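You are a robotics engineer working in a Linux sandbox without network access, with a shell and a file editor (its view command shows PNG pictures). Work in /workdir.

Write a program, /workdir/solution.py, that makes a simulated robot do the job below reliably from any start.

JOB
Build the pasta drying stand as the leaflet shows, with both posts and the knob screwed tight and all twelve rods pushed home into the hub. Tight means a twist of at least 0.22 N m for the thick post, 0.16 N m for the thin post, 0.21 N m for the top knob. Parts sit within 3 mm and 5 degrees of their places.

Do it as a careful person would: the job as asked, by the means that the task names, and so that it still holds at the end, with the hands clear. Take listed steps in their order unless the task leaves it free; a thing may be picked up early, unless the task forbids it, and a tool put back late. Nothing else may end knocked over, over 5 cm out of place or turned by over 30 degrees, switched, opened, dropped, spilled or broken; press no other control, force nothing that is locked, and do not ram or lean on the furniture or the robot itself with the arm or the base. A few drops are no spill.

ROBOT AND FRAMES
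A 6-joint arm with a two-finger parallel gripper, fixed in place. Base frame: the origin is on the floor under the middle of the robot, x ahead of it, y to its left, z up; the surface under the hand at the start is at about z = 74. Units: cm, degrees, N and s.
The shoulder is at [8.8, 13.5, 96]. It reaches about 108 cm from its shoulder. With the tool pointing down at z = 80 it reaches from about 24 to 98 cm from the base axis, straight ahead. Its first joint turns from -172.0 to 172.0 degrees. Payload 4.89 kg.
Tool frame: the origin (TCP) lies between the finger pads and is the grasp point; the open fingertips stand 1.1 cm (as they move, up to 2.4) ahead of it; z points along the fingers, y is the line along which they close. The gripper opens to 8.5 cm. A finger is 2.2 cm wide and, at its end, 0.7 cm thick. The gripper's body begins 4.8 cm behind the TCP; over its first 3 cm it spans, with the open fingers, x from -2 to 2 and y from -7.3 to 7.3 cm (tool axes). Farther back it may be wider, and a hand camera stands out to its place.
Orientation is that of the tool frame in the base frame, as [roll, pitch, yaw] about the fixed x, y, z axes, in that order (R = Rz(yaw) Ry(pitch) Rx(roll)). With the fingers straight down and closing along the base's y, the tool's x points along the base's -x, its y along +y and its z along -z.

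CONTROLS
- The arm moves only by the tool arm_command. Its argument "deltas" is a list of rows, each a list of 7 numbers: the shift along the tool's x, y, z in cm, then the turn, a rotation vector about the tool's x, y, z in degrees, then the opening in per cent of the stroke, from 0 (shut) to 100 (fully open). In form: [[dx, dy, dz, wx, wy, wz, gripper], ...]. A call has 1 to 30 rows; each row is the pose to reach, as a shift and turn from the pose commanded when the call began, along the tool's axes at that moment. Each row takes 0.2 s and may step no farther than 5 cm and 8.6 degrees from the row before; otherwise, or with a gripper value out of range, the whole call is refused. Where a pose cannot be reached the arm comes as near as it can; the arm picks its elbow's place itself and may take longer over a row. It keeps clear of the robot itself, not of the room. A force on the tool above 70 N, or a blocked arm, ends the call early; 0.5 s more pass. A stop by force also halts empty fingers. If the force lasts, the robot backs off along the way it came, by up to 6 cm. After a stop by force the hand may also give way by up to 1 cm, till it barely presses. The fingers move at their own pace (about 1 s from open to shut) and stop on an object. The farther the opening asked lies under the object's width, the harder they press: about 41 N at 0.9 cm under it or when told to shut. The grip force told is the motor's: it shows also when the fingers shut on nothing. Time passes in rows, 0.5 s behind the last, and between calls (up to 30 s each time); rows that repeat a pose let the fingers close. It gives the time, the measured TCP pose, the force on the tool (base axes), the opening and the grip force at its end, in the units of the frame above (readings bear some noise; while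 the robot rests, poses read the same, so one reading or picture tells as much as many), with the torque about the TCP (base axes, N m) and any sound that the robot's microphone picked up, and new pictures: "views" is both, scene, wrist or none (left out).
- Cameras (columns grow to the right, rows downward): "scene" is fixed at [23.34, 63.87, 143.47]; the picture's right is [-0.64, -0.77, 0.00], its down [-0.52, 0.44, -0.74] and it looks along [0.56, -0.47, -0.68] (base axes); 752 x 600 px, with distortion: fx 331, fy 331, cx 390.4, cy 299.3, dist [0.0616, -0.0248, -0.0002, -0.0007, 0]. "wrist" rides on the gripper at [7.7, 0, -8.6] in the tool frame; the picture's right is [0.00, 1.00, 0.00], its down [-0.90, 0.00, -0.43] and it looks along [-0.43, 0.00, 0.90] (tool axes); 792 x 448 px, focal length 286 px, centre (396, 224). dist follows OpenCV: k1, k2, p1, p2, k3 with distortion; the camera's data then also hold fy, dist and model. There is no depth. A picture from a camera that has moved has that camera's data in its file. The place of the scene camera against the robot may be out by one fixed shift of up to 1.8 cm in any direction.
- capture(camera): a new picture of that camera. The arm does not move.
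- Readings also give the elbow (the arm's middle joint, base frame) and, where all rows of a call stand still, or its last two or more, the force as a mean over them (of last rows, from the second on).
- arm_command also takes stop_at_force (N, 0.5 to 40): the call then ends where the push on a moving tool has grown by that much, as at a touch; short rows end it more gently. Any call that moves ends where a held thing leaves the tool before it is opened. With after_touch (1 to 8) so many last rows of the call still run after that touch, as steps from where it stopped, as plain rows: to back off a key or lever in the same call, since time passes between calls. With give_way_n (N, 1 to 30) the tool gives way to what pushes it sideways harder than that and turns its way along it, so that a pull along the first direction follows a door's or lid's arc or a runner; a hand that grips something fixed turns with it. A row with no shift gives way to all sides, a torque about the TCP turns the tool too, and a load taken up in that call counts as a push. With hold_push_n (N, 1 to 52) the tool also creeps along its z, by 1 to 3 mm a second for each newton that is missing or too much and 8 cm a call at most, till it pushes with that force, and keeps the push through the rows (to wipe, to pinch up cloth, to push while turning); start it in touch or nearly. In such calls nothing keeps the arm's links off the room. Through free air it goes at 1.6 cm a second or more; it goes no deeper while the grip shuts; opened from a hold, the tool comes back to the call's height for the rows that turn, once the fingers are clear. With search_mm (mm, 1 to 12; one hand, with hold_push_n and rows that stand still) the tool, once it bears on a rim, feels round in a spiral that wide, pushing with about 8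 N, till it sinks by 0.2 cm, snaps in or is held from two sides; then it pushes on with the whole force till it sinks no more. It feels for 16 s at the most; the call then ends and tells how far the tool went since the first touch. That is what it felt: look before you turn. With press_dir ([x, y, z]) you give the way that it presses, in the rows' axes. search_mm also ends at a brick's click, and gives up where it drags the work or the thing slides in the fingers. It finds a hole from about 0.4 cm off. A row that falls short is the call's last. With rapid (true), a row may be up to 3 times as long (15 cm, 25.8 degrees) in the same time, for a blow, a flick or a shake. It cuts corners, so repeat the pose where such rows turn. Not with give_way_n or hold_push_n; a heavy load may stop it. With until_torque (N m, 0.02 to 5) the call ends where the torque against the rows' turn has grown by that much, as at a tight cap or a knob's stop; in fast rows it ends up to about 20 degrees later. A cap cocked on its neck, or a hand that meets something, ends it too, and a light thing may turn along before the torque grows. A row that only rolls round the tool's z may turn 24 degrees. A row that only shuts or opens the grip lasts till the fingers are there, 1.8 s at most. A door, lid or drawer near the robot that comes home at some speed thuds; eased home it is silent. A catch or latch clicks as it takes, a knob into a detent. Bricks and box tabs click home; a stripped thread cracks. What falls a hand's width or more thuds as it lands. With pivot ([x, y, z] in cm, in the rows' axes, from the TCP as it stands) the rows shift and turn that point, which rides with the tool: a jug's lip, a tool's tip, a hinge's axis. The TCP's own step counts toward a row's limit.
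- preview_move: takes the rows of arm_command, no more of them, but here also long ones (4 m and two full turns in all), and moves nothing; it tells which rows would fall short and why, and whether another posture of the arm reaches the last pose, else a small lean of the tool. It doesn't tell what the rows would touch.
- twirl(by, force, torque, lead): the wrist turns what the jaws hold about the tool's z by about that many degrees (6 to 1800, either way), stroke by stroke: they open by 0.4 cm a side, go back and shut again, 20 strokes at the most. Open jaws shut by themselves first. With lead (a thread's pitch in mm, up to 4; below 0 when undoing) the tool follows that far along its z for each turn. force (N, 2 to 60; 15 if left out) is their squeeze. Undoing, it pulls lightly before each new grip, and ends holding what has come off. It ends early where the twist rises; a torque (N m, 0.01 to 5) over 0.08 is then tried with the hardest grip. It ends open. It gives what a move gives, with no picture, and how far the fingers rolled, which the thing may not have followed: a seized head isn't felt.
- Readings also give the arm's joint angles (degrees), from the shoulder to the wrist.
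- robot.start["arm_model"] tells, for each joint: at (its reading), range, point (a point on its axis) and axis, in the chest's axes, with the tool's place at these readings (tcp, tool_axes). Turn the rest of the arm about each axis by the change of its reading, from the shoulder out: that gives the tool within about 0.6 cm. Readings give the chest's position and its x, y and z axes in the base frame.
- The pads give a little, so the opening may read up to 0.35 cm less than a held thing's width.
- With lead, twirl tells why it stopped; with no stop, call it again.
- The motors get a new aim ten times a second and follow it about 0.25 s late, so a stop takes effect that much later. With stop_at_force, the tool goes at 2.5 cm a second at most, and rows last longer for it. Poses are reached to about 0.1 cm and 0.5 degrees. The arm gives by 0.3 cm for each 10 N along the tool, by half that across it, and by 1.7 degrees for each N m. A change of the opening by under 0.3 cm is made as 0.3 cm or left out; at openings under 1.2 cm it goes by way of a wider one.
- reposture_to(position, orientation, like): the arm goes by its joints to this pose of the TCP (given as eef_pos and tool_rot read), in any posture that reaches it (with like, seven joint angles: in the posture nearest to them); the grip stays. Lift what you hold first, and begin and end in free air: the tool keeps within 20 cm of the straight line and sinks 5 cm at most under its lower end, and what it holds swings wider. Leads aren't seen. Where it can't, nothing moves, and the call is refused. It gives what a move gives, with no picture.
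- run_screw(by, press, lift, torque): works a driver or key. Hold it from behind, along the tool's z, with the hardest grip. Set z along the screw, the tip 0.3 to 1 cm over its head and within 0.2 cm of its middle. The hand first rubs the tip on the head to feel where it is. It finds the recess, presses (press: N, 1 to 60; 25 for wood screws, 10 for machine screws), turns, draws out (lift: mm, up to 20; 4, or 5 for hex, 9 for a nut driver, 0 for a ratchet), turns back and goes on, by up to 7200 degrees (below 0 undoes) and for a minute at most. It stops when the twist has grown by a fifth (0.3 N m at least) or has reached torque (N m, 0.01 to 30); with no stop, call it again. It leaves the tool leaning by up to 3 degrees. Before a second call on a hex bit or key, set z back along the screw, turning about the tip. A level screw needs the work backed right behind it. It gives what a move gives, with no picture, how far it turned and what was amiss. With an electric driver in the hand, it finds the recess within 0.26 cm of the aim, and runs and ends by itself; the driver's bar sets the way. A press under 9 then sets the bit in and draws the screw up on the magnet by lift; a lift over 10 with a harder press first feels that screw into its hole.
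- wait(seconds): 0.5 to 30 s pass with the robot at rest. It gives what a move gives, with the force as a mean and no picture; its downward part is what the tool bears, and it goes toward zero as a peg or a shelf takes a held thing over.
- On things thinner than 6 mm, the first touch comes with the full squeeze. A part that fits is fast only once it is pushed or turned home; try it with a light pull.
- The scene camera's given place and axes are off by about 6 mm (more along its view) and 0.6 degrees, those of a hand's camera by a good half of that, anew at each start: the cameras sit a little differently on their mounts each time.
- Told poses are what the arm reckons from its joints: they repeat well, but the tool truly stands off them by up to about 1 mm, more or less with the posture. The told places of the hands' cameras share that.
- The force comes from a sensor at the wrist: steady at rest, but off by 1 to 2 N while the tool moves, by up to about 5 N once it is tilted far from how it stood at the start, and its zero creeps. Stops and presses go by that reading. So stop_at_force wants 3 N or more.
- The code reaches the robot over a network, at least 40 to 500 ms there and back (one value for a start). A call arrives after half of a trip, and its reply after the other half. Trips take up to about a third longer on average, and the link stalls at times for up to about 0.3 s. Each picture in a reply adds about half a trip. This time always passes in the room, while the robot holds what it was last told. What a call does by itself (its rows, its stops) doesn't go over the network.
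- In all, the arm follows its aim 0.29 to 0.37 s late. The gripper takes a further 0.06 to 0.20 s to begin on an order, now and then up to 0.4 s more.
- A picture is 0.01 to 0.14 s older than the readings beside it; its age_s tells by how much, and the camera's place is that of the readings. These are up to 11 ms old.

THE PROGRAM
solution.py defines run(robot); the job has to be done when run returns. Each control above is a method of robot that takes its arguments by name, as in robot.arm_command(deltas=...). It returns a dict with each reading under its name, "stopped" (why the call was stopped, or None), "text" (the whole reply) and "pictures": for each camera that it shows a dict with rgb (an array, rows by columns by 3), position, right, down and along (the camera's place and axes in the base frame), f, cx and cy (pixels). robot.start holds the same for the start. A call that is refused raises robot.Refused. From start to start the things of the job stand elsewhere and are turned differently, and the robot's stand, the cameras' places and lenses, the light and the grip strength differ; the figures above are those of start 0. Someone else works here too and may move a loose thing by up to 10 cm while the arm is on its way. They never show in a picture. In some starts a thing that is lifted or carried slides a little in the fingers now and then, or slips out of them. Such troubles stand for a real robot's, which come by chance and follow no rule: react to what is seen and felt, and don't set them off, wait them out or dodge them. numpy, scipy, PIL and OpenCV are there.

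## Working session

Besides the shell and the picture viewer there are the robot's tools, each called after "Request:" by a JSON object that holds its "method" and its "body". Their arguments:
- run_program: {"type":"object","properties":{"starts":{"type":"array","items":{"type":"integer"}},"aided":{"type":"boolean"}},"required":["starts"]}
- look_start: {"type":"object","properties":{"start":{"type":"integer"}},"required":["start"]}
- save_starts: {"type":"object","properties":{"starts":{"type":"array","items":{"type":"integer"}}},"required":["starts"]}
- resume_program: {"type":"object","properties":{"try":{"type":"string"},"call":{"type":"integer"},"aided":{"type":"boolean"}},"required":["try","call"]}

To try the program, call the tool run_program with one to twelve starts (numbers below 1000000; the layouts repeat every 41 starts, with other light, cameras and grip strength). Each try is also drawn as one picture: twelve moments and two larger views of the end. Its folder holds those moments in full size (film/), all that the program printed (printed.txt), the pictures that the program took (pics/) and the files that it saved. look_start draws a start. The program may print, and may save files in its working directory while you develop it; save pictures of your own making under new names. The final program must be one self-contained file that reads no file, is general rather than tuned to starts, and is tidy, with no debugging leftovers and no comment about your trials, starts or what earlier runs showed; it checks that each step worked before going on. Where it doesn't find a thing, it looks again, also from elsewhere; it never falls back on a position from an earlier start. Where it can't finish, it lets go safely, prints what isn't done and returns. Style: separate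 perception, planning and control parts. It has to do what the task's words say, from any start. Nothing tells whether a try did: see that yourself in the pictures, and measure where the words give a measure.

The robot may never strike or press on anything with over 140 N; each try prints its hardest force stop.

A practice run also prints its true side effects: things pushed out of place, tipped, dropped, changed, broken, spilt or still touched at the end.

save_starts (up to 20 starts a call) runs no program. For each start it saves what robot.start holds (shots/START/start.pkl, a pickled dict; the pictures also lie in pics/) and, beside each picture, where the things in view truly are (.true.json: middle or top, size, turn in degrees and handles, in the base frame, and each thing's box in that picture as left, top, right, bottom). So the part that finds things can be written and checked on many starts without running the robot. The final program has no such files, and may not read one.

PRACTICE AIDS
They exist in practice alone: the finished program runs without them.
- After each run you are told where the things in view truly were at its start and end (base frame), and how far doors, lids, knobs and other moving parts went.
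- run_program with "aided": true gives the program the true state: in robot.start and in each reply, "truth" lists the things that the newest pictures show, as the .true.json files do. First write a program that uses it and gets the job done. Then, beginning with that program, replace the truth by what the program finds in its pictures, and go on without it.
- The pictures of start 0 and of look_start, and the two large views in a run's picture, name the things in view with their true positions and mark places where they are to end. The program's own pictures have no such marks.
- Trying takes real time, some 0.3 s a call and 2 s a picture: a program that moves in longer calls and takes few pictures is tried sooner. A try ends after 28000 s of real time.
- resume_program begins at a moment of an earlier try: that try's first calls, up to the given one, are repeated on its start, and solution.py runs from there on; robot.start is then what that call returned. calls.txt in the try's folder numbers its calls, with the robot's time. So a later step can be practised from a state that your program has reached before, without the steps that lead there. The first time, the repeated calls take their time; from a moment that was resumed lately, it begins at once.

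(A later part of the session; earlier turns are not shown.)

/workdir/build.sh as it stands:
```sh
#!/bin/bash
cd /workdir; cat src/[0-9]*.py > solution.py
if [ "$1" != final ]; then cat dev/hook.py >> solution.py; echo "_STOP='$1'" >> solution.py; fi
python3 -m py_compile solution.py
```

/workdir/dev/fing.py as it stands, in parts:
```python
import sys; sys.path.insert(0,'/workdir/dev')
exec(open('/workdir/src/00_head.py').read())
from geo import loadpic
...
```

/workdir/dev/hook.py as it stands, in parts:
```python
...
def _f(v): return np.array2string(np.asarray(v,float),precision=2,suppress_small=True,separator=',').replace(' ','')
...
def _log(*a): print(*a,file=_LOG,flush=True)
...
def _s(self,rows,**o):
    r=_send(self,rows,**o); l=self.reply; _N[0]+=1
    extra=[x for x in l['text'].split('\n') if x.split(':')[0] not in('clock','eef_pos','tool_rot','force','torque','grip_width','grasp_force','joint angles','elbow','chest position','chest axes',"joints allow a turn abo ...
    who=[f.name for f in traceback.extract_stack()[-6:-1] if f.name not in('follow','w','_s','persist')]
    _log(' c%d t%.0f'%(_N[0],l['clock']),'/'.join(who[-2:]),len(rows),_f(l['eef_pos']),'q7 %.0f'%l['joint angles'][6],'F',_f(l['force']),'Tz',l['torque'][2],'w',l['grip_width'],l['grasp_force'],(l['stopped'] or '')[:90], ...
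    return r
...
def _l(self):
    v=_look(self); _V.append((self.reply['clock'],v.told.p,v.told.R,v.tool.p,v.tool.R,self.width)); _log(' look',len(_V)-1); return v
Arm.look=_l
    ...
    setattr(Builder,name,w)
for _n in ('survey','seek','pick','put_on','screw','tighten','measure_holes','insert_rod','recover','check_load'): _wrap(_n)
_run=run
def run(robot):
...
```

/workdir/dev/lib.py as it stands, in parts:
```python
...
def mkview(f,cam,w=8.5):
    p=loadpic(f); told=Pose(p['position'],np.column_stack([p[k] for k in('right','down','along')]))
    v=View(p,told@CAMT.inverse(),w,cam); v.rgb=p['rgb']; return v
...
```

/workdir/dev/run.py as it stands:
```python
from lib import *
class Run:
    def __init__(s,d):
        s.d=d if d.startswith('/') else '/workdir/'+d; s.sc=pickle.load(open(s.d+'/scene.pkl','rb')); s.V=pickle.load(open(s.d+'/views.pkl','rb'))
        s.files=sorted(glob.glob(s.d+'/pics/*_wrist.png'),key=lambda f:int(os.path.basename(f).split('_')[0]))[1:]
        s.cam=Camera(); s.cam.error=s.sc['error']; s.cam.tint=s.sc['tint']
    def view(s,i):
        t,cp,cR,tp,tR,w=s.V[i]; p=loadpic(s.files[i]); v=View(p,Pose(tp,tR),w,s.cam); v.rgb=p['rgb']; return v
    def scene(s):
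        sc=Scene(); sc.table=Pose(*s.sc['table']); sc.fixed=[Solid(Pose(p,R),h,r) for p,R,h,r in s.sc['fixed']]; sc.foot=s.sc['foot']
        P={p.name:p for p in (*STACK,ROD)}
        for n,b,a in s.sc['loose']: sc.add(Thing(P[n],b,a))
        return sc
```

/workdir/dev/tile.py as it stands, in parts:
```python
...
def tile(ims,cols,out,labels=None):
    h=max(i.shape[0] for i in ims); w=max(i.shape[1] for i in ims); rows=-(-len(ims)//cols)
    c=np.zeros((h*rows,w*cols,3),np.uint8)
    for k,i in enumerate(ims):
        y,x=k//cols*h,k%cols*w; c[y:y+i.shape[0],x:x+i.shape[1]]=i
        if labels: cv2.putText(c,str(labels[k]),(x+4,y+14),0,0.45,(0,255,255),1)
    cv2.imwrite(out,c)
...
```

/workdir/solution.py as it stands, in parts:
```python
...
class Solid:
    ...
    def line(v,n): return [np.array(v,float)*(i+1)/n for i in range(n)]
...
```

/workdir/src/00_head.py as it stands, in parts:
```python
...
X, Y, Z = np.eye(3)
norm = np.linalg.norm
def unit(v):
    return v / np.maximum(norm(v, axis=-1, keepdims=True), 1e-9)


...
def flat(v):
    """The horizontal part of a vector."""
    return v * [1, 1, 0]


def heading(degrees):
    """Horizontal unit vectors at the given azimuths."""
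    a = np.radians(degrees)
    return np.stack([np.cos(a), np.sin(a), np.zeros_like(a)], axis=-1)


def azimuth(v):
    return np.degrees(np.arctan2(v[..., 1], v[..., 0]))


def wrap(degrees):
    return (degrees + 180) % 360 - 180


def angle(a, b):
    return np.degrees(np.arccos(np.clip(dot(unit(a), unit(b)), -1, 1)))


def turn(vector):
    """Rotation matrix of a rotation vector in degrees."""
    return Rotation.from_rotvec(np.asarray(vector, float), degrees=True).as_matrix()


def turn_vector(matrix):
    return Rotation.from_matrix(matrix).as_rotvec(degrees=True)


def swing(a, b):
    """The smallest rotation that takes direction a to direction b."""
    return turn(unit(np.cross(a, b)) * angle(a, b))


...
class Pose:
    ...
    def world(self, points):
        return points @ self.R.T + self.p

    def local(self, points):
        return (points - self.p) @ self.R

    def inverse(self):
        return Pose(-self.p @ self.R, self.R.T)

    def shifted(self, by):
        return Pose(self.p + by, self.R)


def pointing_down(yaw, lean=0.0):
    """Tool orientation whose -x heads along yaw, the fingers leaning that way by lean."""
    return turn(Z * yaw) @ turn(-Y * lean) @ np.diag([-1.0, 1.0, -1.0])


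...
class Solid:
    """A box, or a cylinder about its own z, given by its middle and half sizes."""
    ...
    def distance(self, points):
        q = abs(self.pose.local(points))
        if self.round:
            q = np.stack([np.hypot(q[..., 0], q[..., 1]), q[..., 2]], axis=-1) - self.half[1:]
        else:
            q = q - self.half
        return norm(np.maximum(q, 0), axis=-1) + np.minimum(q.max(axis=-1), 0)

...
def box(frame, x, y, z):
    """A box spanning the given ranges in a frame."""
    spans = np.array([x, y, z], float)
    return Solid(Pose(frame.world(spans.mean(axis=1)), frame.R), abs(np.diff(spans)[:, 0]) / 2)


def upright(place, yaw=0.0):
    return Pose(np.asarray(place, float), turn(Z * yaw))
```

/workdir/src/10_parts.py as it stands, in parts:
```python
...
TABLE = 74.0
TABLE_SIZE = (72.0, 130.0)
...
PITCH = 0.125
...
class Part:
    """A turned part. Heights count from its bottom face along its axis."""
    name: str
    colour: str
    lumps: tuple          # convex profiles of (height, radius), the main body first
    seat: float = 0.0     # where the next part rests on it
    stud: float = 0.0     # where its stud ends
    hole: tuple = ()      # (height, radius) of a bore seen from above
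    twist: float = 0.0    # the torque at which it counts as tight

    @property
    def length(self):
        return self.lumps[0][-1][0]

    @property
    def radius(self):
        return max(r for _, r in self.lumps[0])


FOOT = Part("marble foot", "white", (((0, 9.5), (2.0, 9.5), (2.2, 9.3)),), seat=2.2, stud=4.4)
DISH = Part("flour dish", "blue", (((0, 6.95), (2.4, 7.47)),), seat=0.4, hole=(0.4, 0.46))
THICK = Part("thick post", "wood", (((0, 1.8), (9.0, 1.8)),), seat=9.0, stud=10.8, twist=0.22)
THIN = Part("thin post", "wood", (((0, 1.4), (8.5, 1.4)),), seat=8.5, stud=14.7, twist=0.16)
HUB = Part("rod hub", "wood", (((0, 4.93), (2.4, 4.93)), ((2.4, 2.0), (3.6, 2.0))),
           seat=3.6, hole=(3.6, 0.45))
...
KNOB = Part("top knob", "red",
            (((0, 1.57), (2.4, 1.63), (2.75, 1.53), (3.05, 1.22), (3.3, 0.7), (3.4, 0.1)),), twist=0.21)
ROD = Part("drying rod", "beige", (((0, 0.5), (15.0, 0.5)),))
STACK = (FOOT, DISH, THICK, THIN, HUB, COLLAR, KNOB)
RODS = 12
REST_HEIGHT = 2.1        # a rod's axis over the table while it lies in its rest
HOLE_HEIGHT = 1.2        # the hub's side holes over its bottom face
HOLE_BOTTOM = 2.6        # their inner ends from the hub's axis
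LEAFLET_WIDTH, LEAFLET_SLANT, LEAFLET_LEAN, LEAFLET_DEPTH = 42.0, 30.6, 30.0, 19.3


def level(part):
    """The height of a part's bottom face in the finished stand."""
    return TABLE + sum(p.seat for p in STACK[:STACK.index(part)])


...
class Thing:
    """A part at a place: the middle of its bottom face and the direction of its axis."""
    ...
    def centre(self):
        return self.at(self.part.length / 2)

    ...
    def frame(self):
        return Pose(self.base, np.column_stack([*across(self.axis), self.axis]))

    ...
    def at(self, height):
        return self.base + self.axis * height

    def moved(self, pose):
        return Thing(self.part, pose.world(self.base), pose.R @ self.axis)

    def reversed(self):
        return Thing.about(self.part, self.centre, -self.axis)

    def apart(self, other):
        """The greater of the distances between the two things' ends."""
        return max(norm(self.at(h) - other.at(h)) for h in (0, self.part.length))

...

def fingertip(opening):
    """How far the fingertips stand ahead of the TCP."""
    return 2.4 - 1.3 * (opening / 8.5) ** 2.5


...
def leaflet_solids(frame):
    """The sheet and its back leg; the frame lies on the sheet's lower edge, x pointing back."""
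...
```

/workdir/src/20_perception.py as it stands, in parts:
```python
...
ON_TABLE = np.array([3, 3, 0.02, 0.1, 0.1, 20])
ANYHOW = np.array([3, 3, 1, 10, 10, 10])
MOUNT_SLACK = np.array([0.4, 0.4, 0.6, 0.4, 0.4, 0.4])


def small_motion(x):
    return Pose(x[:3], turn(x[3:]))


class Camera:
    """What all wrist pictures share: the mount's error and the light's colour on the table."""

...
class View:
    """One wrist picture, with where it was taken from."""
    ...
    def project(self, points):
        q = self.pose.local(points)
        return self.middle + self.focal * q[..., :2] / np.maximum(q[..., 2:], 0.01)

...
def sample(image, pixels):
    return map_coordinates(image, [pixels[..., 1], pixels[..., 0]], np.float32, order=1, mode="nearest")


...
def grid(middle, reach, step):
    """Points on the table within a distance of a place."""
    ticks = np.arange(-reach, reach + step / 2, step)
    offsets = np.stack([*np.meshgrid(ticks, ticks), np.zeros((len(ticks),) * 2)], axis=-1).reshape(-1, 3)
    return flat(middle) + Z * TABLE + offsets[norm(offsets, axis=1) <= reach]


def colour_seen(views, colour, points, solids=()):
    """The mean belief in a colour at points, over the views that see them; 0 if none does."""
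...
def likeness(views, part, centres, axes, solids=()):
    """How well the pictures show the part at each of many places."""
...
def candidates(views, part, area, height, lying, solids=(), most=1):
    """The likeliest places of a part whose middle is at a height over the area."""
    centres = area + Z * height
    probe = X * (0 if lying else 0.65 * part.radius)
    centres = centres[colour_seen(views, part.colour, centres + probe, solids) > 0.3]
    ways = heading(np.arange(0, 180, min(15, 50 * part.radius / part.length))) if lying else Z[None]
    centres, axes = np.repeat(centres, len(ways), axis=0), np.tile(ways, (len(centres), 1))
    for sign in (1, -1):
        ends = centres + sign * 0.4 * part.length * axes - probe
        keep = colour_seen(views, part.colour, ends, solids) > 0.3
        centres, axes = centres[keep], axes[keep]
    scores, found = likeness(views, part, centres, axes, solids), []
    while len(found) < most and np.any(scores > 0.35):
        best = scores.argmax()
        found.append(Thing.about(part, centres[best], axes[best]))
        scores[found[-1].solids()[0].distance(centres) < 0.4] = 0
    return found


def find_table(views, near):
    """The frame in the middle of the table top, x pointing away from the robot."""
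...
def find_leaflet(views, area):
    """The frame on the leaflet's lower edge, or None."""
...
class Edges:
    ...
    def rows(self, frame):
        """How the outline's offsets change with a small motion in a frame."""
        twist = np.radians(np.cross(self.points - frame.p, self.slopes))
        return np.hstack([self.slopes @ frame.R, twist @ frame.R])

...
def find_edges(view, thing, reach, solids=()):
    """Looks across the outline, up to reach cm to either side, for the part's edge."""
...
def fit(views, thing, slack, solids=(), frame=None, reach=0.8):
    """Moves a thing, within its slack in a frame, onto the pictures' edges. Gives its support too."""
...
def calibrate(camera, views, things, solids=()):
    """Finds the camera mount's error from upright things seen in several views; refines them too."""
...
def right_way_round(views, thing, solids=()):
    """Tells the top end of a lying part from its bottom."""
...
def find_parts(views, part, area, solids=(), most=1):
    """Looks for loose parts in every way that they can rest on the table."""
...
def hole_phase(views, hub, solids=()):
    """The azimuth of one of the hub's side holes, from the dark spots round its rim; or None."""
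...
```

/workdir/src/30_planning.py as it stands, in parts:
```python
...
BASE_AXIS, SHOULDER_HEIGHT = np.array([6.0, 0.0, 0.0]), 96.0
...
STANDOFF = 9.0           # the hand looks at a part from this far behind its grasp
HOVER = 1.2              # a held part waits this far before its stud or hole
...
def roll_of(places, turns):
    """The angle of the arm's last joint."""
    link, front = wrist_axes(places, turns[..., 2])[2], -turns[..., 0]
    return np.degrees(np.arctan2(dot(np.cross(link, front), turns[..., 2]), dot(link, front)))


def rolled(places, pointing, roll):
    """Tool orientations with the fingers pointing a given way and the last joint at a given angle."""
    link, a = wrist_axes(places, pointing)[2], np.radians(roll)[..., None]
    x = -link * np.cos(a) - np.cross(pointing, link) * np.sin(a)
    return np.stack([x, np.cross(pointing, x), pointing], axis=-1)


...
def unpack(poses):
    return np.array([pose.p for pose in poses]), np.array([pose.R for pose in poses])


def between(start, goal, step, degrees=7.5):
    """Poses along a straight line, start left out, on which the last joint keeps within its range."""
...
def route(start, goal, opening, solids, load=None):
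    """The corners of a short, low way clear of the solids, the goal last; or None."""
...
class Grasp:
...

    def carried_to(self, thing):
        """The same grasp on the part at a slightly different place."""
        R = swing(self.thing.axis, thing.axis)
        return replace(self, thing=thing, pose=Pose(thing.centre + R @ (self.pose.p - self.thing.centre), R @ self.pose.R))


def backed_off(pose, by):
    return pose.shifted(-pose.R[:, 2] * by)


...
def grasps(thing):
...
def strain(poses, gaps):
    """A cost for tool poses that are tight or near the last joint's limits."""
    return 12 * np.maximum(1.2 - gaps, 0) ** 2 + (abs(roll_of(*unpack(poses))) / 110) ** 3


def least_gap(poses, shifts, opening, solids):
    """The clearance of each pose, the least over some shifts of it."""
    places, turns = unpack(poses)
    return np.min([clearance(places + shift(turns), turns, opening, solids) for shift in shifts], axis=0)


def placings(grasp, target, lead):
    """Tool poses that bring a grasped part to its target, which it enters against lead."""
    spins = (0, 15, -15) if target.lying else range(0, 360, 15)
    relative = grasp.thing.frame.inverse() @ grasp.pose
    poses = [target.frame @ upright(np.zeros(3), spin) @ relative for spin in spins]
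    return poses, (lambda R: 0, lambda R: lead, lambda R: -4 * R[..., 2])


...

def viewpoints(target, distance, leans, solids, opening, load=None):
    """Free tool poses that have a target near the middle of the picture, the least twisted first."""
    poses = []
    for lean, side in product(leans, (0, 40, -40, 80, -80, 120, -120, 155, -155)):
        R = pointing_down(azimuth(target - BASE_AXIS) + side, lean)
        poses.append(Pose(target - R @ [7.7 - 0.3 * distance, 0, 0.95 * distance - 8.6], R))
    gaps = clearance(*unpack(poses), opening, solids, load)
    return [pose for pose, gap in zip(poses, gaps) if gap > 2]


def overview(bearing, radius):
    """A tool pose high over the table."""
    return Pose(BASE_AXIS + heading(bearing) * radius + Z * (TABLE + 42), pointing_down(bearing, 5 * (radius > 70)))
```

View /tmp/a.png

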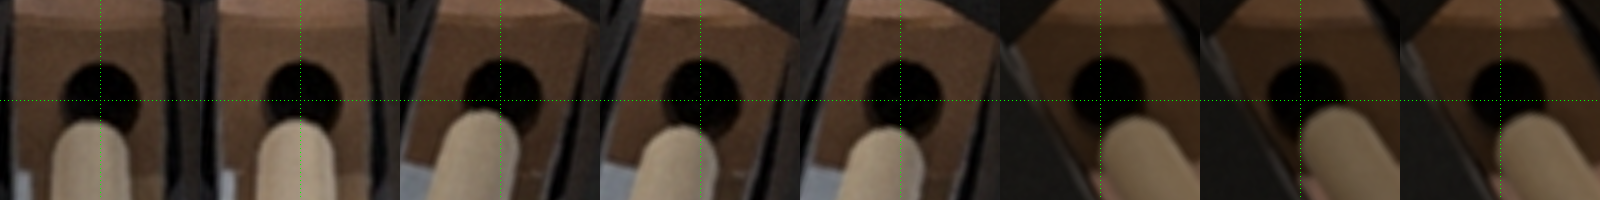

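```bash
cd /workdir; grep -h -B1 -A4 ">> check_load" runs/021_start0/log.txt runs/021_start3/log.txt | grep -v "^--" | grep -v "check_stand\|>> \| c[0-9]" | cut -c1-120 | grep -v "drying rod" | head -48
```

```text
 look 16
  fit in_hand flour dish [53.78,-18.97,80.8] d [0.02,-0.03,0.02] ang 0.2 sup 0.96
  load [0.2,6.61,4.52] [-0.,0.19,-0.98] slid 0.00
 look 20
  fit in_hand thick post [54.04,-18.89,84.] d [0.2,0.08,0.] ang 2.3 sup 0.61
  fit in_hand thick post [53.96,-18.9,84.02] d [1.,0.29,0.78] ang 21.0 sup 0.61
  load [4.58,-0.01,5.9] [-0.73,0.,-0.68] slid 0.40
 look 24
  fit in_hand thin post [53.8,-19.08,92.88] d [0.03,-0.07,-0.07] ang 0.2 sup 0.87
  load [-0.07,0.11,10.15] [0.,-0.01,-1.] slid 0.00
 look 28
  fit in_hand rod hub [53.67,-19.03,102.74] d [0.04,-0.04,-0.04] ang 0.3 sup 0.83
  load [0.1,0.,4.7] [0.,-0.01,-1.] slid 0.00
 look 32
  fit in_hand brass collar [53.78,-19.23,101.55] d [0.,0.,0.04] ang 1.9 sup 0.94
  load [0.03,0.07,2.43] [0.01,0.01,-1.] slid 0.00
 look 36
  fit in_hand top knob [53.77,-18.99,103.32] d [-0.03,-0.02,0.02] ang 0.8 sup 1.00
  load [0.09,0.01,3.19] [-0.,0.,-1.] slid 0.00
 look 42
  load [-6.34,-0.05,1.41] [1.,0.,-0.] slid 0.00
 look 45
  load [-6.34,-0.05,1.41] [1.,0.,-0.] slid 0.00
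 look 48
  load [-6.34,-0.05,1.41] [1.,0.,-0.] slid 0.00
 look 51
  load [-6.34,-0.05,1.41] [1.,0.,-0.] slid 0.00
 look 54
  load [-6.34,-0.05,1.41] [1.,0.,-0.] slid 0.00
 look 14
  fit in_hand flour dish [65.41,-27.54,80.91] d [0.01,-0.01,-0.01] ang 0.3 sup 0.95
  load [0.23,-6.53,4.51] [0.,-0.19,-0.98] slid 0.00
 look 18
  fit in_hand thick post [65.41,-27.63,84.02] d [-0.,-0.02,-0.04] ang 0.9 sup 0.61
  load [4.63,0.05,5.93] [-0.71,-0.,-0.71] slid 0.00
 look 22
  fit in_hand thin post [65.34,-27.52,92.85] d [-0.02,-0.01,-0.02] ang 0.4 sup 0.77
  load [-0.,0.09,10.18] [-0.,-0.01,-1.] slid 0.00
 look 26
  fit in_hand rod hub [65.31,-27.58,102.89] d [-0.,-0.02,-0.01] ang 0.1 sup 0.78
  load [-0.02,0.04,4.74] [0.,-0.,-1.] slid 0.00
 look 30
  fit in_hand brass collar [65.49,-27.6,101.66] d [-0.02,0.06,-0.03] ang 1.0 sup 0.96
  load [-0.01,-0.04,2.55] [-0.,-0.,-1.] slid 0.00
 look 34
  fit in_hand top knob [65.51,-27.65,103.1] d [0.02,0.,0.04] ang 1.2 sup 0.90
  load [0.33,0.01,3.19] [-0.18,-0.,-0.98] slid 0.00
 look 40
```

```bash
cd /workdir; P=runs/021_start0/pics; Q=runs/021_start3/pics; cat > /tmp/t.py <<'E'
import sys; sys.path.insert(0,'/workdir/dev')
from run import *
ims=[]
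for d,idx in (('runs/021_start0',(19,20,23,24,35,36)),('runs/021_start3',(17,18,21,22,33,34))):
    r=Run(d)
    for i in idx: ims.append(r.view(i).rgb[60:448,200:590,::-1])
tile(ims,4,'/tmp/a.png')
E
python3 /tmp/t.py
```

```text
(no output)
```

View /tmp/a.png

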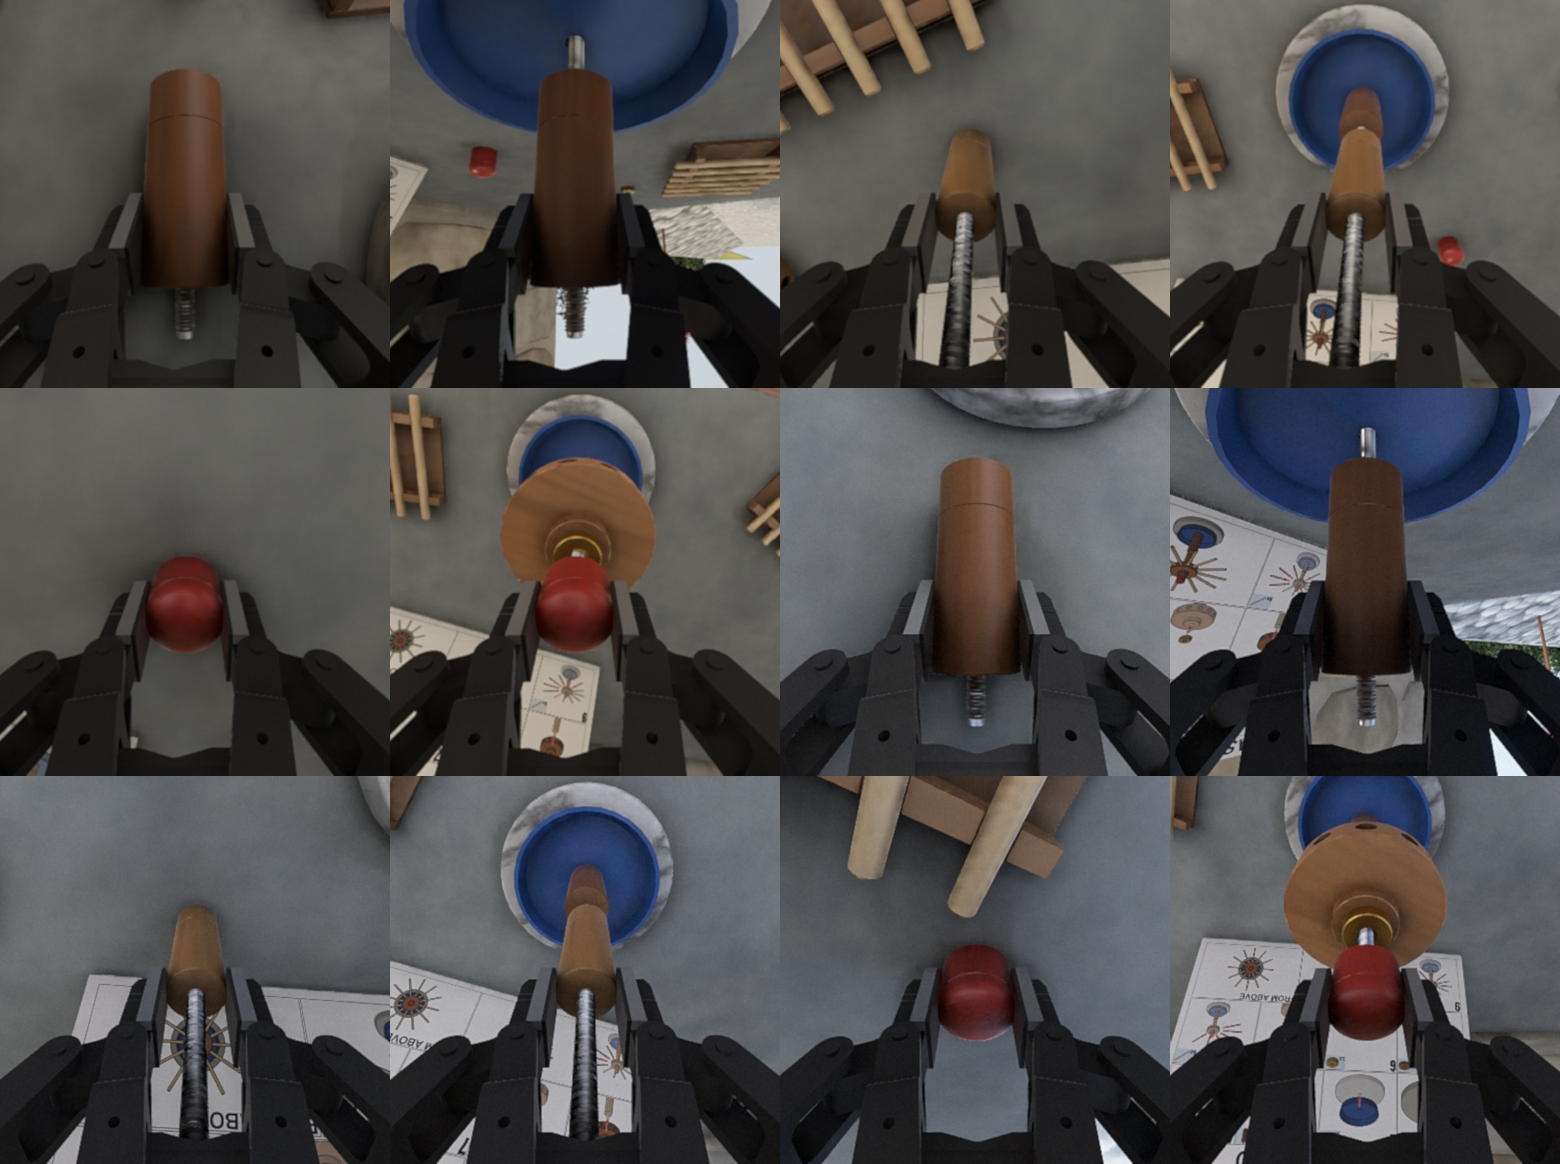

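```bash
cd /workdir; cp -r src dev/src_v1; cat > src/40_control.py <<'E'
# =============================================================================
# Control
# =============================================================================

STROKE = 8.5
GIVE = 0.012             # cm that the arm gives sideways for each newton


class Mishap(Exception):
    """A step did not go as planned; it may be tried again."""


class Arm:
    """Moves the tool through poses in the base frame and keeps the newest readings."""

    def __init__(self, robot, camera):
        self.robot, self.camera = robot, camera
        self.reply = robot.start
        self.aim = self.pose       # the commanded pose, from which rows count
        self.opening = STROKE

    @property
    def pose(self):
        turns = Rotation.from_euler("xyz", self.reply["tool_rot"], degrees=True).as_matrix()
        return Pose(np.array(self.reply["eef_pos"], float), turns)

    @property
    def width(self):
        return self.reply["grip_width"]

    @property
    def roll(self):
        return self.reply["joint angles"][-1]

    @property
    def force(self):
        return np.array(self.reply["force"], float)

    @property
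    def twist(self):
        return self.reply["torque"][2]

    def send(self, rows, **options):
        """Runs rows of shift and turn at the present opening. Tells whether they ran to their end."""
        deltas = [[*map(float, row), 100 * min(self.opening, STROKE) / STROKE] for row in rows]
        self.reply = self.robot.arm_command(deltas=deltas, views="none", **options)
        self.aim = self.aim @ small_motion(np.array(rows[-1], float))
        if self.reply["stopped"] or norm(self.aim.p - self.pose.p) > 0.7:
            self.aim = self.pose
        return not self.reply["stopped"]

    def follow(self, poses, **options):
        for i in range(0, len(poses), 30):
            steps = [self.aim.inverse() @ pose for pose in poses[i:i + 30]]
            if not self.send([[*step.p, *turn_vector(step.R)] for step in steps], **options):
                return False
        return True

    def travel(self, corners, step=4.5):
        """Goes through free air by straight legs, and keeps the reckoned aim from drifting."""
        poses = []
        for start, goal in zip([self.aim, *corners], corners):
            poses += between(start, goal, step) + [goal]
        if not self.follow(poses):
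            raise Mishap(f"a move was stopped: {self.reply['stopped']}")
        miss = self.aim.inverse() @ self.pose
        self.aim = self.aim @ small_motion(0.35 * np.append(miss.p, turn_vector(miss.R)))

    def feel(self, legs, force):
        """Creeps through (pose, cm a row) legs. Tells whether a touch ended the move."""
        poses, start = [], self.aim
        for goal, step in legs:
            poses += between(start, goal, step, 2)
            start = goal
        return not self.follow(poses, stop_at_force=force)

    def search(self, direction, push):
        """Feels round for a hole while pressing along a direction."""
        way = [float(c) for c in direction @ self.aim.R]
        self.send(np.zeros((3, 6)), hold_push_n=push, search_mm=5, press_dir=way)
        self.aim = self.pose

    def give_way(self, unloaded):
        """Follows the side push of a gripped thing that stands fast, till it has all but gone."""
        for _ in range(4):
            push = flat(self.force - unloaded)
            if norm(push) < 2:
                break
            self.follow([self.aim.shifted(GIVE * push)] * 2)

    def grip(self, opening):
        self.opening = max(opening, 0.0)
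        self.send(np.zeros((2, 6)))

    def look(self):
        picture = self.robot.capture(camera="wrist")["pictures"]["wrist"]
        return View(picture, self.pose, self.width, self.camera)

    def roll_to(self, roll, place):
        """Rolls the empty hand about its own axis and centres it on a place."""
        by = roll - self.roll
        turns = np.linspace(0, by, int(abs(by) / 23.5) + 2)
        if not self.send([[*self.aim.local(place), 0, 0, a] for a in turns]):
            raise Mishap(f"the hand could not turn back: {self.reply['stopped']}")

    def spin(self, degrees, torque):
        """Turns a held screw in. Tells whether it began to resist."""
        turns = np.linspace(0, degrees, int(degrees / 23) + 2)
        return not self.send([[0, 0, PITCH * a / 360, 0, 0, a] for a in turns], until_torque=torque)

    def wrench(self, degrees):
        """Turns a held screw on slowly and gives the torque with which it resists."""
        self.send([[0, 0, 0, 0, 0, a] for a in np.arange(2, degrees + 1, 2)])
        return self.twist


E
python3 - <<'E'
import re
p='/workdir/src/30_planning.py'; s=open(p).read()
a=s.index('def placings('); b=s.index('def viewpoints(')
s=s[:a]+'''def plan_placing(held, roll, opening, target, lead, solids):
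    """The cost and the tool pose of the best way to set a held part at a target; or None.

    The part is given in the tool frame, and it comes to the target from an offset, its lead.
    """
    hand = held.frame.inverse()
    poses = [target.frame @ upright(np.zeros(3), spin) @ hand for spin in range(0, 360, 10)]
    if target.lying:
        level_turn = min(np.arange(0, 10, 0.25), key=lambda spin: min(
            angle((target.frame.R @ turn(Z * (spin + whole)) @ hand.R)[:, 2], -Z) for whole in range(0, 360, 10)))
        poses = [target.frame @ upright(np.zeros(3), spin + level_turn) @ hand for spin in range(0, 360, 10)]
    places, turns = unpack(poses)
    gaps = least_gap(poses, (lambda R: 0, lambda R: lead, lambda R: -4 * R[..., 2]), opening, solids)
    costs = strain(poses, gaps) + abs(roll_of(places, turns) - roll) / 90 + 0.1 * angle(turns[..., 2], -Z)
    costs[gaps < 0.05] = np.inf
    return (costs.min(), poses[costs.argmin()]) if np.isfinite(costs.min()) else None


def plan_transfer(thing, target, lead, pick_solids, place_solids):
    """The best grasp of a thing with which it can be set at its target; or None."""
    options = grasps(thing)
    poses = [grasp.pose for grasp in options]
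    gaps = least_gap(poses, [lambda R, by=by: -by * R[..., 2] for by in (0, 4, STANDOFF)],
                     options[0].opening, pick_solids)
    costs = np.array([grasp.cost for grasp in options]) + strain(poses, gaps)
    best, least, tried = None, np.inf, 0
    for i in np.argsort(costs):
        if costs[i] > least or tried > 25:
            break
        grasp = options[i]
        placing = gaps[i] >= 0.1 and plan_placing(grasp.held, roll_of(grasp.pose.p, grasp.pose.R), grasp.opening,
                                                  target, lead, place_solids)
        tried += bool(placing)
        if placing and costs[i] + placing[0] < least:
            best, least = grasp, costs[i] + placing[0]
    return best


'''+s[b:]
s=s.replace('''    hand = held.frame.inverse()
    poses = [target.frame @ upright(np.zeros(3), spin) @ hand for spin in range(0, 360, 10)]
    if target.lying:
        level_turn = min(np.arange(0, 10, 0.25), key=lambda spin: min(
            angle((target.frame.R @ turn(Z * (spin + whole)) @ hand.R)[:, 2], -Z) for whole in range(0, 360, 10)))
        poses = [target.frame @ upright(np.zeros(3), spin + level_turn) @ hand for spin in range(0, 360, 10)]
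''','''    hand = held.frame.inverse()
    first = azimuth(-Z @ target.frame.R) - azimuth(hand.R[:, 2]) if target.lying else 0
    poses = [target.frame @ upright(np.zeros(3), first + spin) @ hand for spin in range(0, 360, 10)]
''')
s=s.replace('''    def carried_to(self, thing):
        """The same grasp on the part at a slightly different place."""
        R = swing(self.thing.axis, thing.axis)
        return replace(self, thing=thing, pose=Pose(thing.centre + R @ (self.pose.p - self.thing.centre), R @ self.pose.R))
''','''    @property
    def held(self):
        """The part in the tool frame."""
        return self.thing.moved(self.pose.inverse())

    def carried_to(self, thing):
        """The same grasp on the part at a slightly different place."""
        R = swing(self.thing.axis, thing.axis)
        pose = Pose(thing.centre + R @ (self.pose.p - self.thing.centre), R @ self.pose.R)
        return replace(self, thing=thing, pose=pose)
''')
open(p,'w').write(s)

p='/workdir/src/20_perception.py'; s=open(p).read()
s=s.replace('''def small_motion(x):
    return Pose(x[:3], turn(x[3:]))


''','')
s=s.replace('''ANYHOW = np.array([3, 3, 1, 10, 10, 10])
''','''ANYHOW = np.array([3, 3, 1, 10, 10, 10])
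ON_STUD = np.array([0.3, 0.3, 0.5, 0.3, 0.3, 0.3])
IN_FINGERS = np.array([1, 0.03, 1, 0.3, 10, 0.3])
IN_PINCH = np.array([1, 0.3, 1, 3, 10, 5])
''')
s=s.replace('''    centres = area + Z * height
    probe = X * (0 if lying else 0.65 * part.radius)
    centres = centres[colour_seen(views, part.colour, centres + probe, solids) > 0.3]
    ways = heading(np.arange(0, 180, min(15, 50 * part.radius / part.length))) if lying else Z[None]
    centres, axes = np.repeat(centres, len(ways), axis=0), np.tile(ways, (len(centres), 1))
    for sign in (1, -1):
        ends = centres + sign * 0.4 * part.length * axes - probe
        keep = colour_seen(views, part.colour, ends, solids) > 0.3
        centres, axes = centres[keep], axes[keep]
''','''    centres = area + Z * height
    probes = heading(np.arange(0, 360, 90)) * 0.85 * part.radius if part.radius > 6 else np.zeros((1, 3))
    centres = centres[colour_seen(views, part.colour, centres[:, None] + probes, solids).mean(axis=1) > 0.3]
    ways = heading(np.arange(0, 180, min(15, 50 * part.radius / part.length))) if lying else Z[None]
    centres, axes = np.repeat(centres, len(ways), axis=0), np.tile(ways, (len(centres), 1))
    for sign in (1, -1) if part.radius < 6 else ():
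        keep = colour_seen(views, part.colour, centres + sign * 0.4 * part.length * axes, solids) > 0.3
        centres, axes = centres[keep], axes[keep]
''')
s=s.rstrip('\n')+'''


def hole_offset(view, mouth, out):
    """How far to the left of its expected place a hole in the hub's rim is seen; or None."""
    plane = np.array([np.cross(Z, out), Z])
    shifts = np.array(list(product(np.arange(-1.2, 1.21, 0.02), np.arange(-0.3, 0.31, 0.05))))
    rays = heading(np.linspace(-10, 190, 15))[:, :2] @ plane
    inner, outer = (sample(view.tones[..., 0], view.project(mouth + (shifts @ plane)[:, None] + rays * radius))
                    for radius in (HOLE_RADIUS - 0.07, HOLE_RADIUS + 0.07))
    scores = np.sort(outer - inner, axis=1)[:, :10].mean(axis=1)
    facing = unit(view.pose.p - mouth) @ out > 0.4
    return shifts[scores.argmax(), 0] if facing and scores.max() > 0.25 else None


def fit_held(view, guess, slack=None):
    """Fits a held part, given and returned in the tool frame. Gives its support too."""
    if slack is None:
        slack = IN_PINCH if guess.part is DISH else IN_FINGERS
    thing, support = fit([view], guess.moved(view.tool), slack, frame=view.tool @ PADS, reach=0.6)
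    return thing.moved(view.tool.inverse()), support


def refit_held(view, before):
    """Finds a held part again, however it may have slid between the pads. Gives its support too."""
    eye = view.tool.local(view.pose.p)

    def unmoved(thing):
        ends = [(before.at(h), thing.at(h)) for h in (0, thing.part.length)]
        return all(norm(np.cross(unit(a - eye), b - a)) < 0.12 for a, b in ends)

    seems, support = fit_held(view, before)
    if not unmoved(seems) or support < 0.5:
        steps = np.arange(-2, 2.1, 0.25)
        slides = [before.moved(view.tool @ PADS @ small_motion(np.array([x, 0, z, 0, tip, 0])) @ PADS.inverse())
                  for x, z, tip in product(steps, steps, range(-40, 41, 5))]
        scores = likeness([view], before.part, *np.array([(t.centre, t.axis) for t in slides]).swapaxes(0, 1))
        other, backing = fit_held(view, slides[scores.argmax()].moved(view.tool.inverse()))
        if backing > support + 0.05:
            seems, support = other, backing
    return before if unmoved(seems) else seems, support


'''
open(p,'w').write(s)

p='/workdir/src/00_head.py'; s=open(p).read()
s=s.replace('''def pointing_down(''','''def small_motion(x):
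    """The pose of a shift and a rotation vector."""
    return Pose(x[:3], turn(x[3:]))


def pointing_down(''')
open(p,'w').write(s)

p='/workdir/src/10_parts.py'; s=open(p).read()
s=s.replace('''HOLE_BOTTOM = 2.6        # their inner ends from the hub's axis
''','''HOLE_BOTTOM = 2.6        # their inner ends from the hub's axis
HOLE_RADIUS = 0.57
HOLE_DEPTH = HUB.radius - HOLE_BOTTOM
PADS = Pose(Z * 1.3, np.eye(3))     # where the pads bear on a part, in the tool frame
''')
s=s.replace('''def fingertip(opening):''','''def solids_of(things):
    return [solid for thing in things for solid in thing.solids()]


def fingertip(opening):''')
open(p,'w').write(s)
E
cat > src/50_job.py <<'E'
# =============================================================================
# Job
# =============================================================================

ATTEMPTS = 6
ROD_NUDGES = ((0, 0), (0, 0.12), (0, -0.12), (0.12, 0), (-0.12, 0), (0, 0.26), (0, -0.26), (0, 0.42), (0, -0.42))


class Stuck(Exception):
    """The job cannot be finished."""


class Scene:
    """What is known of the table and the things on it."""

    def __init__(self):
        self.fixed = [Solid(upright(BASE_AXIS + Z * 50), np.array([13, 13, 50]), True)]
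        self.rests = []
        self.table = None
        self.loose = []
        self.foot = None
        self.built = [FOOT]
        self.tight = []
        self.phase = None
        self.filled = []

    def set_table(self, table):
        self.table = table
        deep, wide = np.array(TABLE_SIZE) / 2
        self.fixed.append(box(table, (deep, deep + 50), (-wide - 100, wide + 100), (-TABLE, 150)))

    def add(self, thing):
        self.loose.append(thing)
        if thing.part is ROD and abs(thing.centre[2] - TABLE - REST_HEIGHT) < 0.3:
            cradle = upright(thing.centre, azimuth(thing.axis))
            self.rests.append(box(cradle, (-5.6, 5.6), (-2.7, 2.7), (-REST_HEIGHT, 0.1)))

    def forget(self, thing):
        self.loose = [other for other in self.loose if other is not thing]

    def all(self, part):
        return [thing for thing in self.loose if thing.part is part]

    def mounted(self, part):
        return Thing(part, flat(self.foot) + Z * level(part), Z)

    def rod_in(self, hole):
        out = heading(self.phase + hole * 360 / RODS)
        return Thing(ROD, self.mounted(HUB).at(HOLE_HEIGHT) + out * HOLE_BOTTOM, out)

    def stand(self):
        if self.foot is None:
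            return []
        return [self.mounted(part) for part in self.built] + [self.rod_in(hole) for hole in self.filled]

    def above(self, part):
        """The solids of the stand that come after a part."""
        return solids_of(self.stand()[STACK.index(part) + 1:])

    def solids(self, but=None, rests=True):
        things = [thing for thing in self.loose if thing is not but] + self.stand()
        return self.fixed + self.rests * rests + solids_of(things)

    def screens(self):
        """The tall things that can hide a part."""
        return self.fixed + self.above(DISH)

    def area(self, near=None, reach=80.0):
        """Points on the table top, all over it or near a place."""
        points = grid(self.table.p if near is None else near, reach, 0.5)
        return points[np.all(abs(self.table.local(points)[:, :2]) < np.array(TABLE_SIZE) / 2 + 1, axis=1)]

    def missing(self):
        """What is left to do, in words."""
        steps = [f"{part.name} not on" for part in STACK if part not in self.built]
        steps += [f"{part.name} not tight" for part in self.built if part.twist and part not in self.tight]
        return steps + [f"{RODS - len(self.filled)} rods not home"] * (len(self.filled) < RODS)


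@dataclass
class Load:
    """A part in the hand, in the tool frame, as it was taken up and as it is now."""
    grasp: Grasp
    taken: Thing
    seemed: Thing        # how the camera alone placed it then
    now: Thing


class Builder:
    def __init__(self, robot):
        self.camera = Camera()
        self.arm = Arm(robot, self.camera)
        self.scene = Scene()
        self.load = None
        self.hole = None

    # ---- getting about ------------------------------------------------------

    def go(self, goal, opening=None):
        """Takes the hand, and what it holds, to a pose by a free way."""
        arm, scene = self.arm, self.scene
        held = self.load and self.load.now
        wide = arm.width if held else max(arm.opening, opening or 0)
        top = [box(scene.table, (-100, 100), (-100, 100), (-10, 0))] if scene.table else []
        corners = route(arm.aim, goal, wide, scene.solids() + top, held)
        if corners is None:
            raise Mishap("there is no free way")
        arm.opening = arm.opening if opening is None else opening
        arm.travel(corners, 3.5 if held else 4.5)
        if norm(arm.pose.p - goal.p) > 1.5:
            raise Mishap("the arm fell short")

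    def past_load(self, view):
        """Notes that the held part hides some of a picture."""
        if self.load:
            view.hand += self.load.now.moved(view.tool).solids()
        return view

    def look_from(self, poses, most):
        """Pictures from some of the poses, skipping those that can't be reached."""
        views = []
        for pose in poses:
            try:
                self.go(pose, None if self.load else STROKE)
            except Mishap:
                continue
            views.append(self.past_load(self.arm.look()))
            if len(views) == most:
                break
        return views

    def look_at(self, target, distance, most, leans=(0, 15, 30), apart=70):
        """Pictures of a place from different sides."""
        poses = []
        for pose in viewpoints(target, distance, leans, self.scene.solids(), STROKE, self.load and self.load.now):
            if all(angle(flat(pose.R[:, 0]), flat(other.R[:, 0])) > apart for other in poses):
                poses.append(pose)
        views = self.look_from(poses, most)
        if not views:
            raise Mishap("no viewpoint can be reached")
        return views

    # ---- finding things -----------------------------------------------------

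    def survey(self):
        arm, scene = self.arm, self.scene
        arm.travel([Pose(flat(arm.aim.p) + Z * max(arm.aim.p[2], TABLE + 40), arm.aim.R)])
        views, bearing = [], azimuth(arm.aim.p - BASE_AXIS)
        for side, radius in product((0, -40, 40, -80, 80), (55, 78)):
            views += self.look_from([overview(bearing + side, radius)], 1)
            foot = self.find_base(views[-1:], FOOT, grid(arm.aim.p, 75, 1.0))
            if foot:
                break
        else:
            raise Stuck("the marble foot was not found")
        self.camera.tint = np.median([view.table[1:] for view in views], axis=0)
        bearing = azimuth(foot.base - BASE_AXIS)
        views += self.look_from([overview(bearing + side, 55) for side in (30, 0, -30)], 3)
        scene.set_table(find_table(views, foot.base))
        bearing = azimuth(scene.table.p - BASE_AXIS)
        views += self.look_from([overview(bearing + side, 78) for side in (-37, -14, 11, 33)], 4)
        leaflet = find_leaflet(views, scene.area()[::4])
        if leaflet is None:
            raise Stuck("the leaflet was not found")
        scene.fixed += leaflet_solids(leaflet)
        close = self.look_at(foot.at(FOOT.length), 30, 3)
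        for some in (close, close + views):
            foot, = calibrate(self.camera, some, [foot], scene.fixed)
        scene.foot = foot.base
        for part in (*STACK[1:], ROD):
            for thing in find_parts(views + close, part, scene.area(), scene.fixed, RODS if part is ROD else 1):
                scene.add(thing)

    @staticmethod
    def find_base(views, part, area):
        """The foot, or the dish on it, anywhere in an area; or None."""
        for guess in candidates(views, part, area, level(part) - TABLE + part.length / 2, False, most=3):
            thing, support = fit(views, guess, ON_TABLE, reach=1.5)
            if support > 0.45:
                return thing
        return None

    def seek(self, part, near=None):
        """Looks for a part that isn't where it was, first near a place, then all over the table."""
        scene = self.scene
        bearing = azimuth(scene.table.p - BASE_AXIS)
        rounds = [(lambda: self.look_at(flat(near) + Z * TABLE, 38, 2), near, 25)] * (near is not None)
        rounds += [(lambda sides=sides, radius=radius:
                    self.look_from([overview(bearing + side, radius) for side in sides], 4), None, 80)
                   for sides, radius in (((35, 0, -30, -55), 50), ((-45, -15, 10, 35), 78))]
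        rounds.append((lambda: self.look_at(scene.foot, 32, 4, leans=(35, 20)), scene.foot, 30))
        views = []
        for look, middle, reach in rounds:
            views += look()
            known = scene.all(part)
            for thing in find_parts(views, part, scene.area(middle, reach), scene.screens(), len(known) + 1):
                if all(other.solids()[0].distance(thing.centre) > 0.7 for other in known):
                    scene.add(thing)
                    return thing
        raise Stuck(f"the {part.name} was not found")

    def check_stand(self, view):
        """Makes sure that the stand is still where it was."""
        scene = self.scene
        base = scene.mounted(DISH if DISH in scene.built else FOOT)
        screens = scene.fixed + scene.above(base.part)
        if len(find_edges(view, base, 0.1, screens).points) < 25:
            return
        seen, support = fit([view], base, ON_TABLE, screens)
        if support > 0.35 and seen.apart(base) < 0.6:
            return
        views = self.look_at(base.centre, 42, 3)
        seen, support = fit(views, base, ON_TABLE, screens)
        if support < 0.4 or seen.apart(base) > 0.6:
            seen = self.find_base(views, base.part, grid(base.base, 15, 0.5))
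            if seen is None:
                raise Mishap("the stand is out of sight")
        if seen.apart(base) > 0.3:
            scene.foot = flat(seen.base) + Z * TABLE
            if scene.phase is not None:
                self.measure_holes()
        self.go(view.tool.shifted(flat(scene.foot - base.base)))

    def measure_holes(self):
        scene = self.scene
        views = self.look_at(scene.mounted(HUB).centre, 22, 2, leans=(30, 40), apart=30)
        hub, support = fit(views, scene.mounted(HUB), ON_TABLE, scene.above(HUB), reach=0.5)
        phase = hole_phase(views, hub, scene.above(HUB))
        if phase is None or support < 0.4:
            raise Mishap("the hub's holes cannot be made out")
        scene.foot = flat(hub.base) + Z * TABLE
        scene.phase = phase if scene.phase is None else scene.phase + wrap(RODS * (phase - scene.phase)) / RODS

    def resight(self, thing, view):
        """Measures a loose thing anew. Gives None, and forgets it, if it has gone."""
        scene = self.scene
        seen, support = fit([view], thing, ON_TABLE, scene.screens())
        scene.forget(thing)
        if support < 0.55:
            return None
        if seen.lying and seen.part.stud:
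            seen = right_way_round([view], seen)
        scene.loose.append(seen)
        return seen

    # ---- taking and holding -------------------------------------------------

    def plan(self, thing, target, lead):
        scene = self.scene
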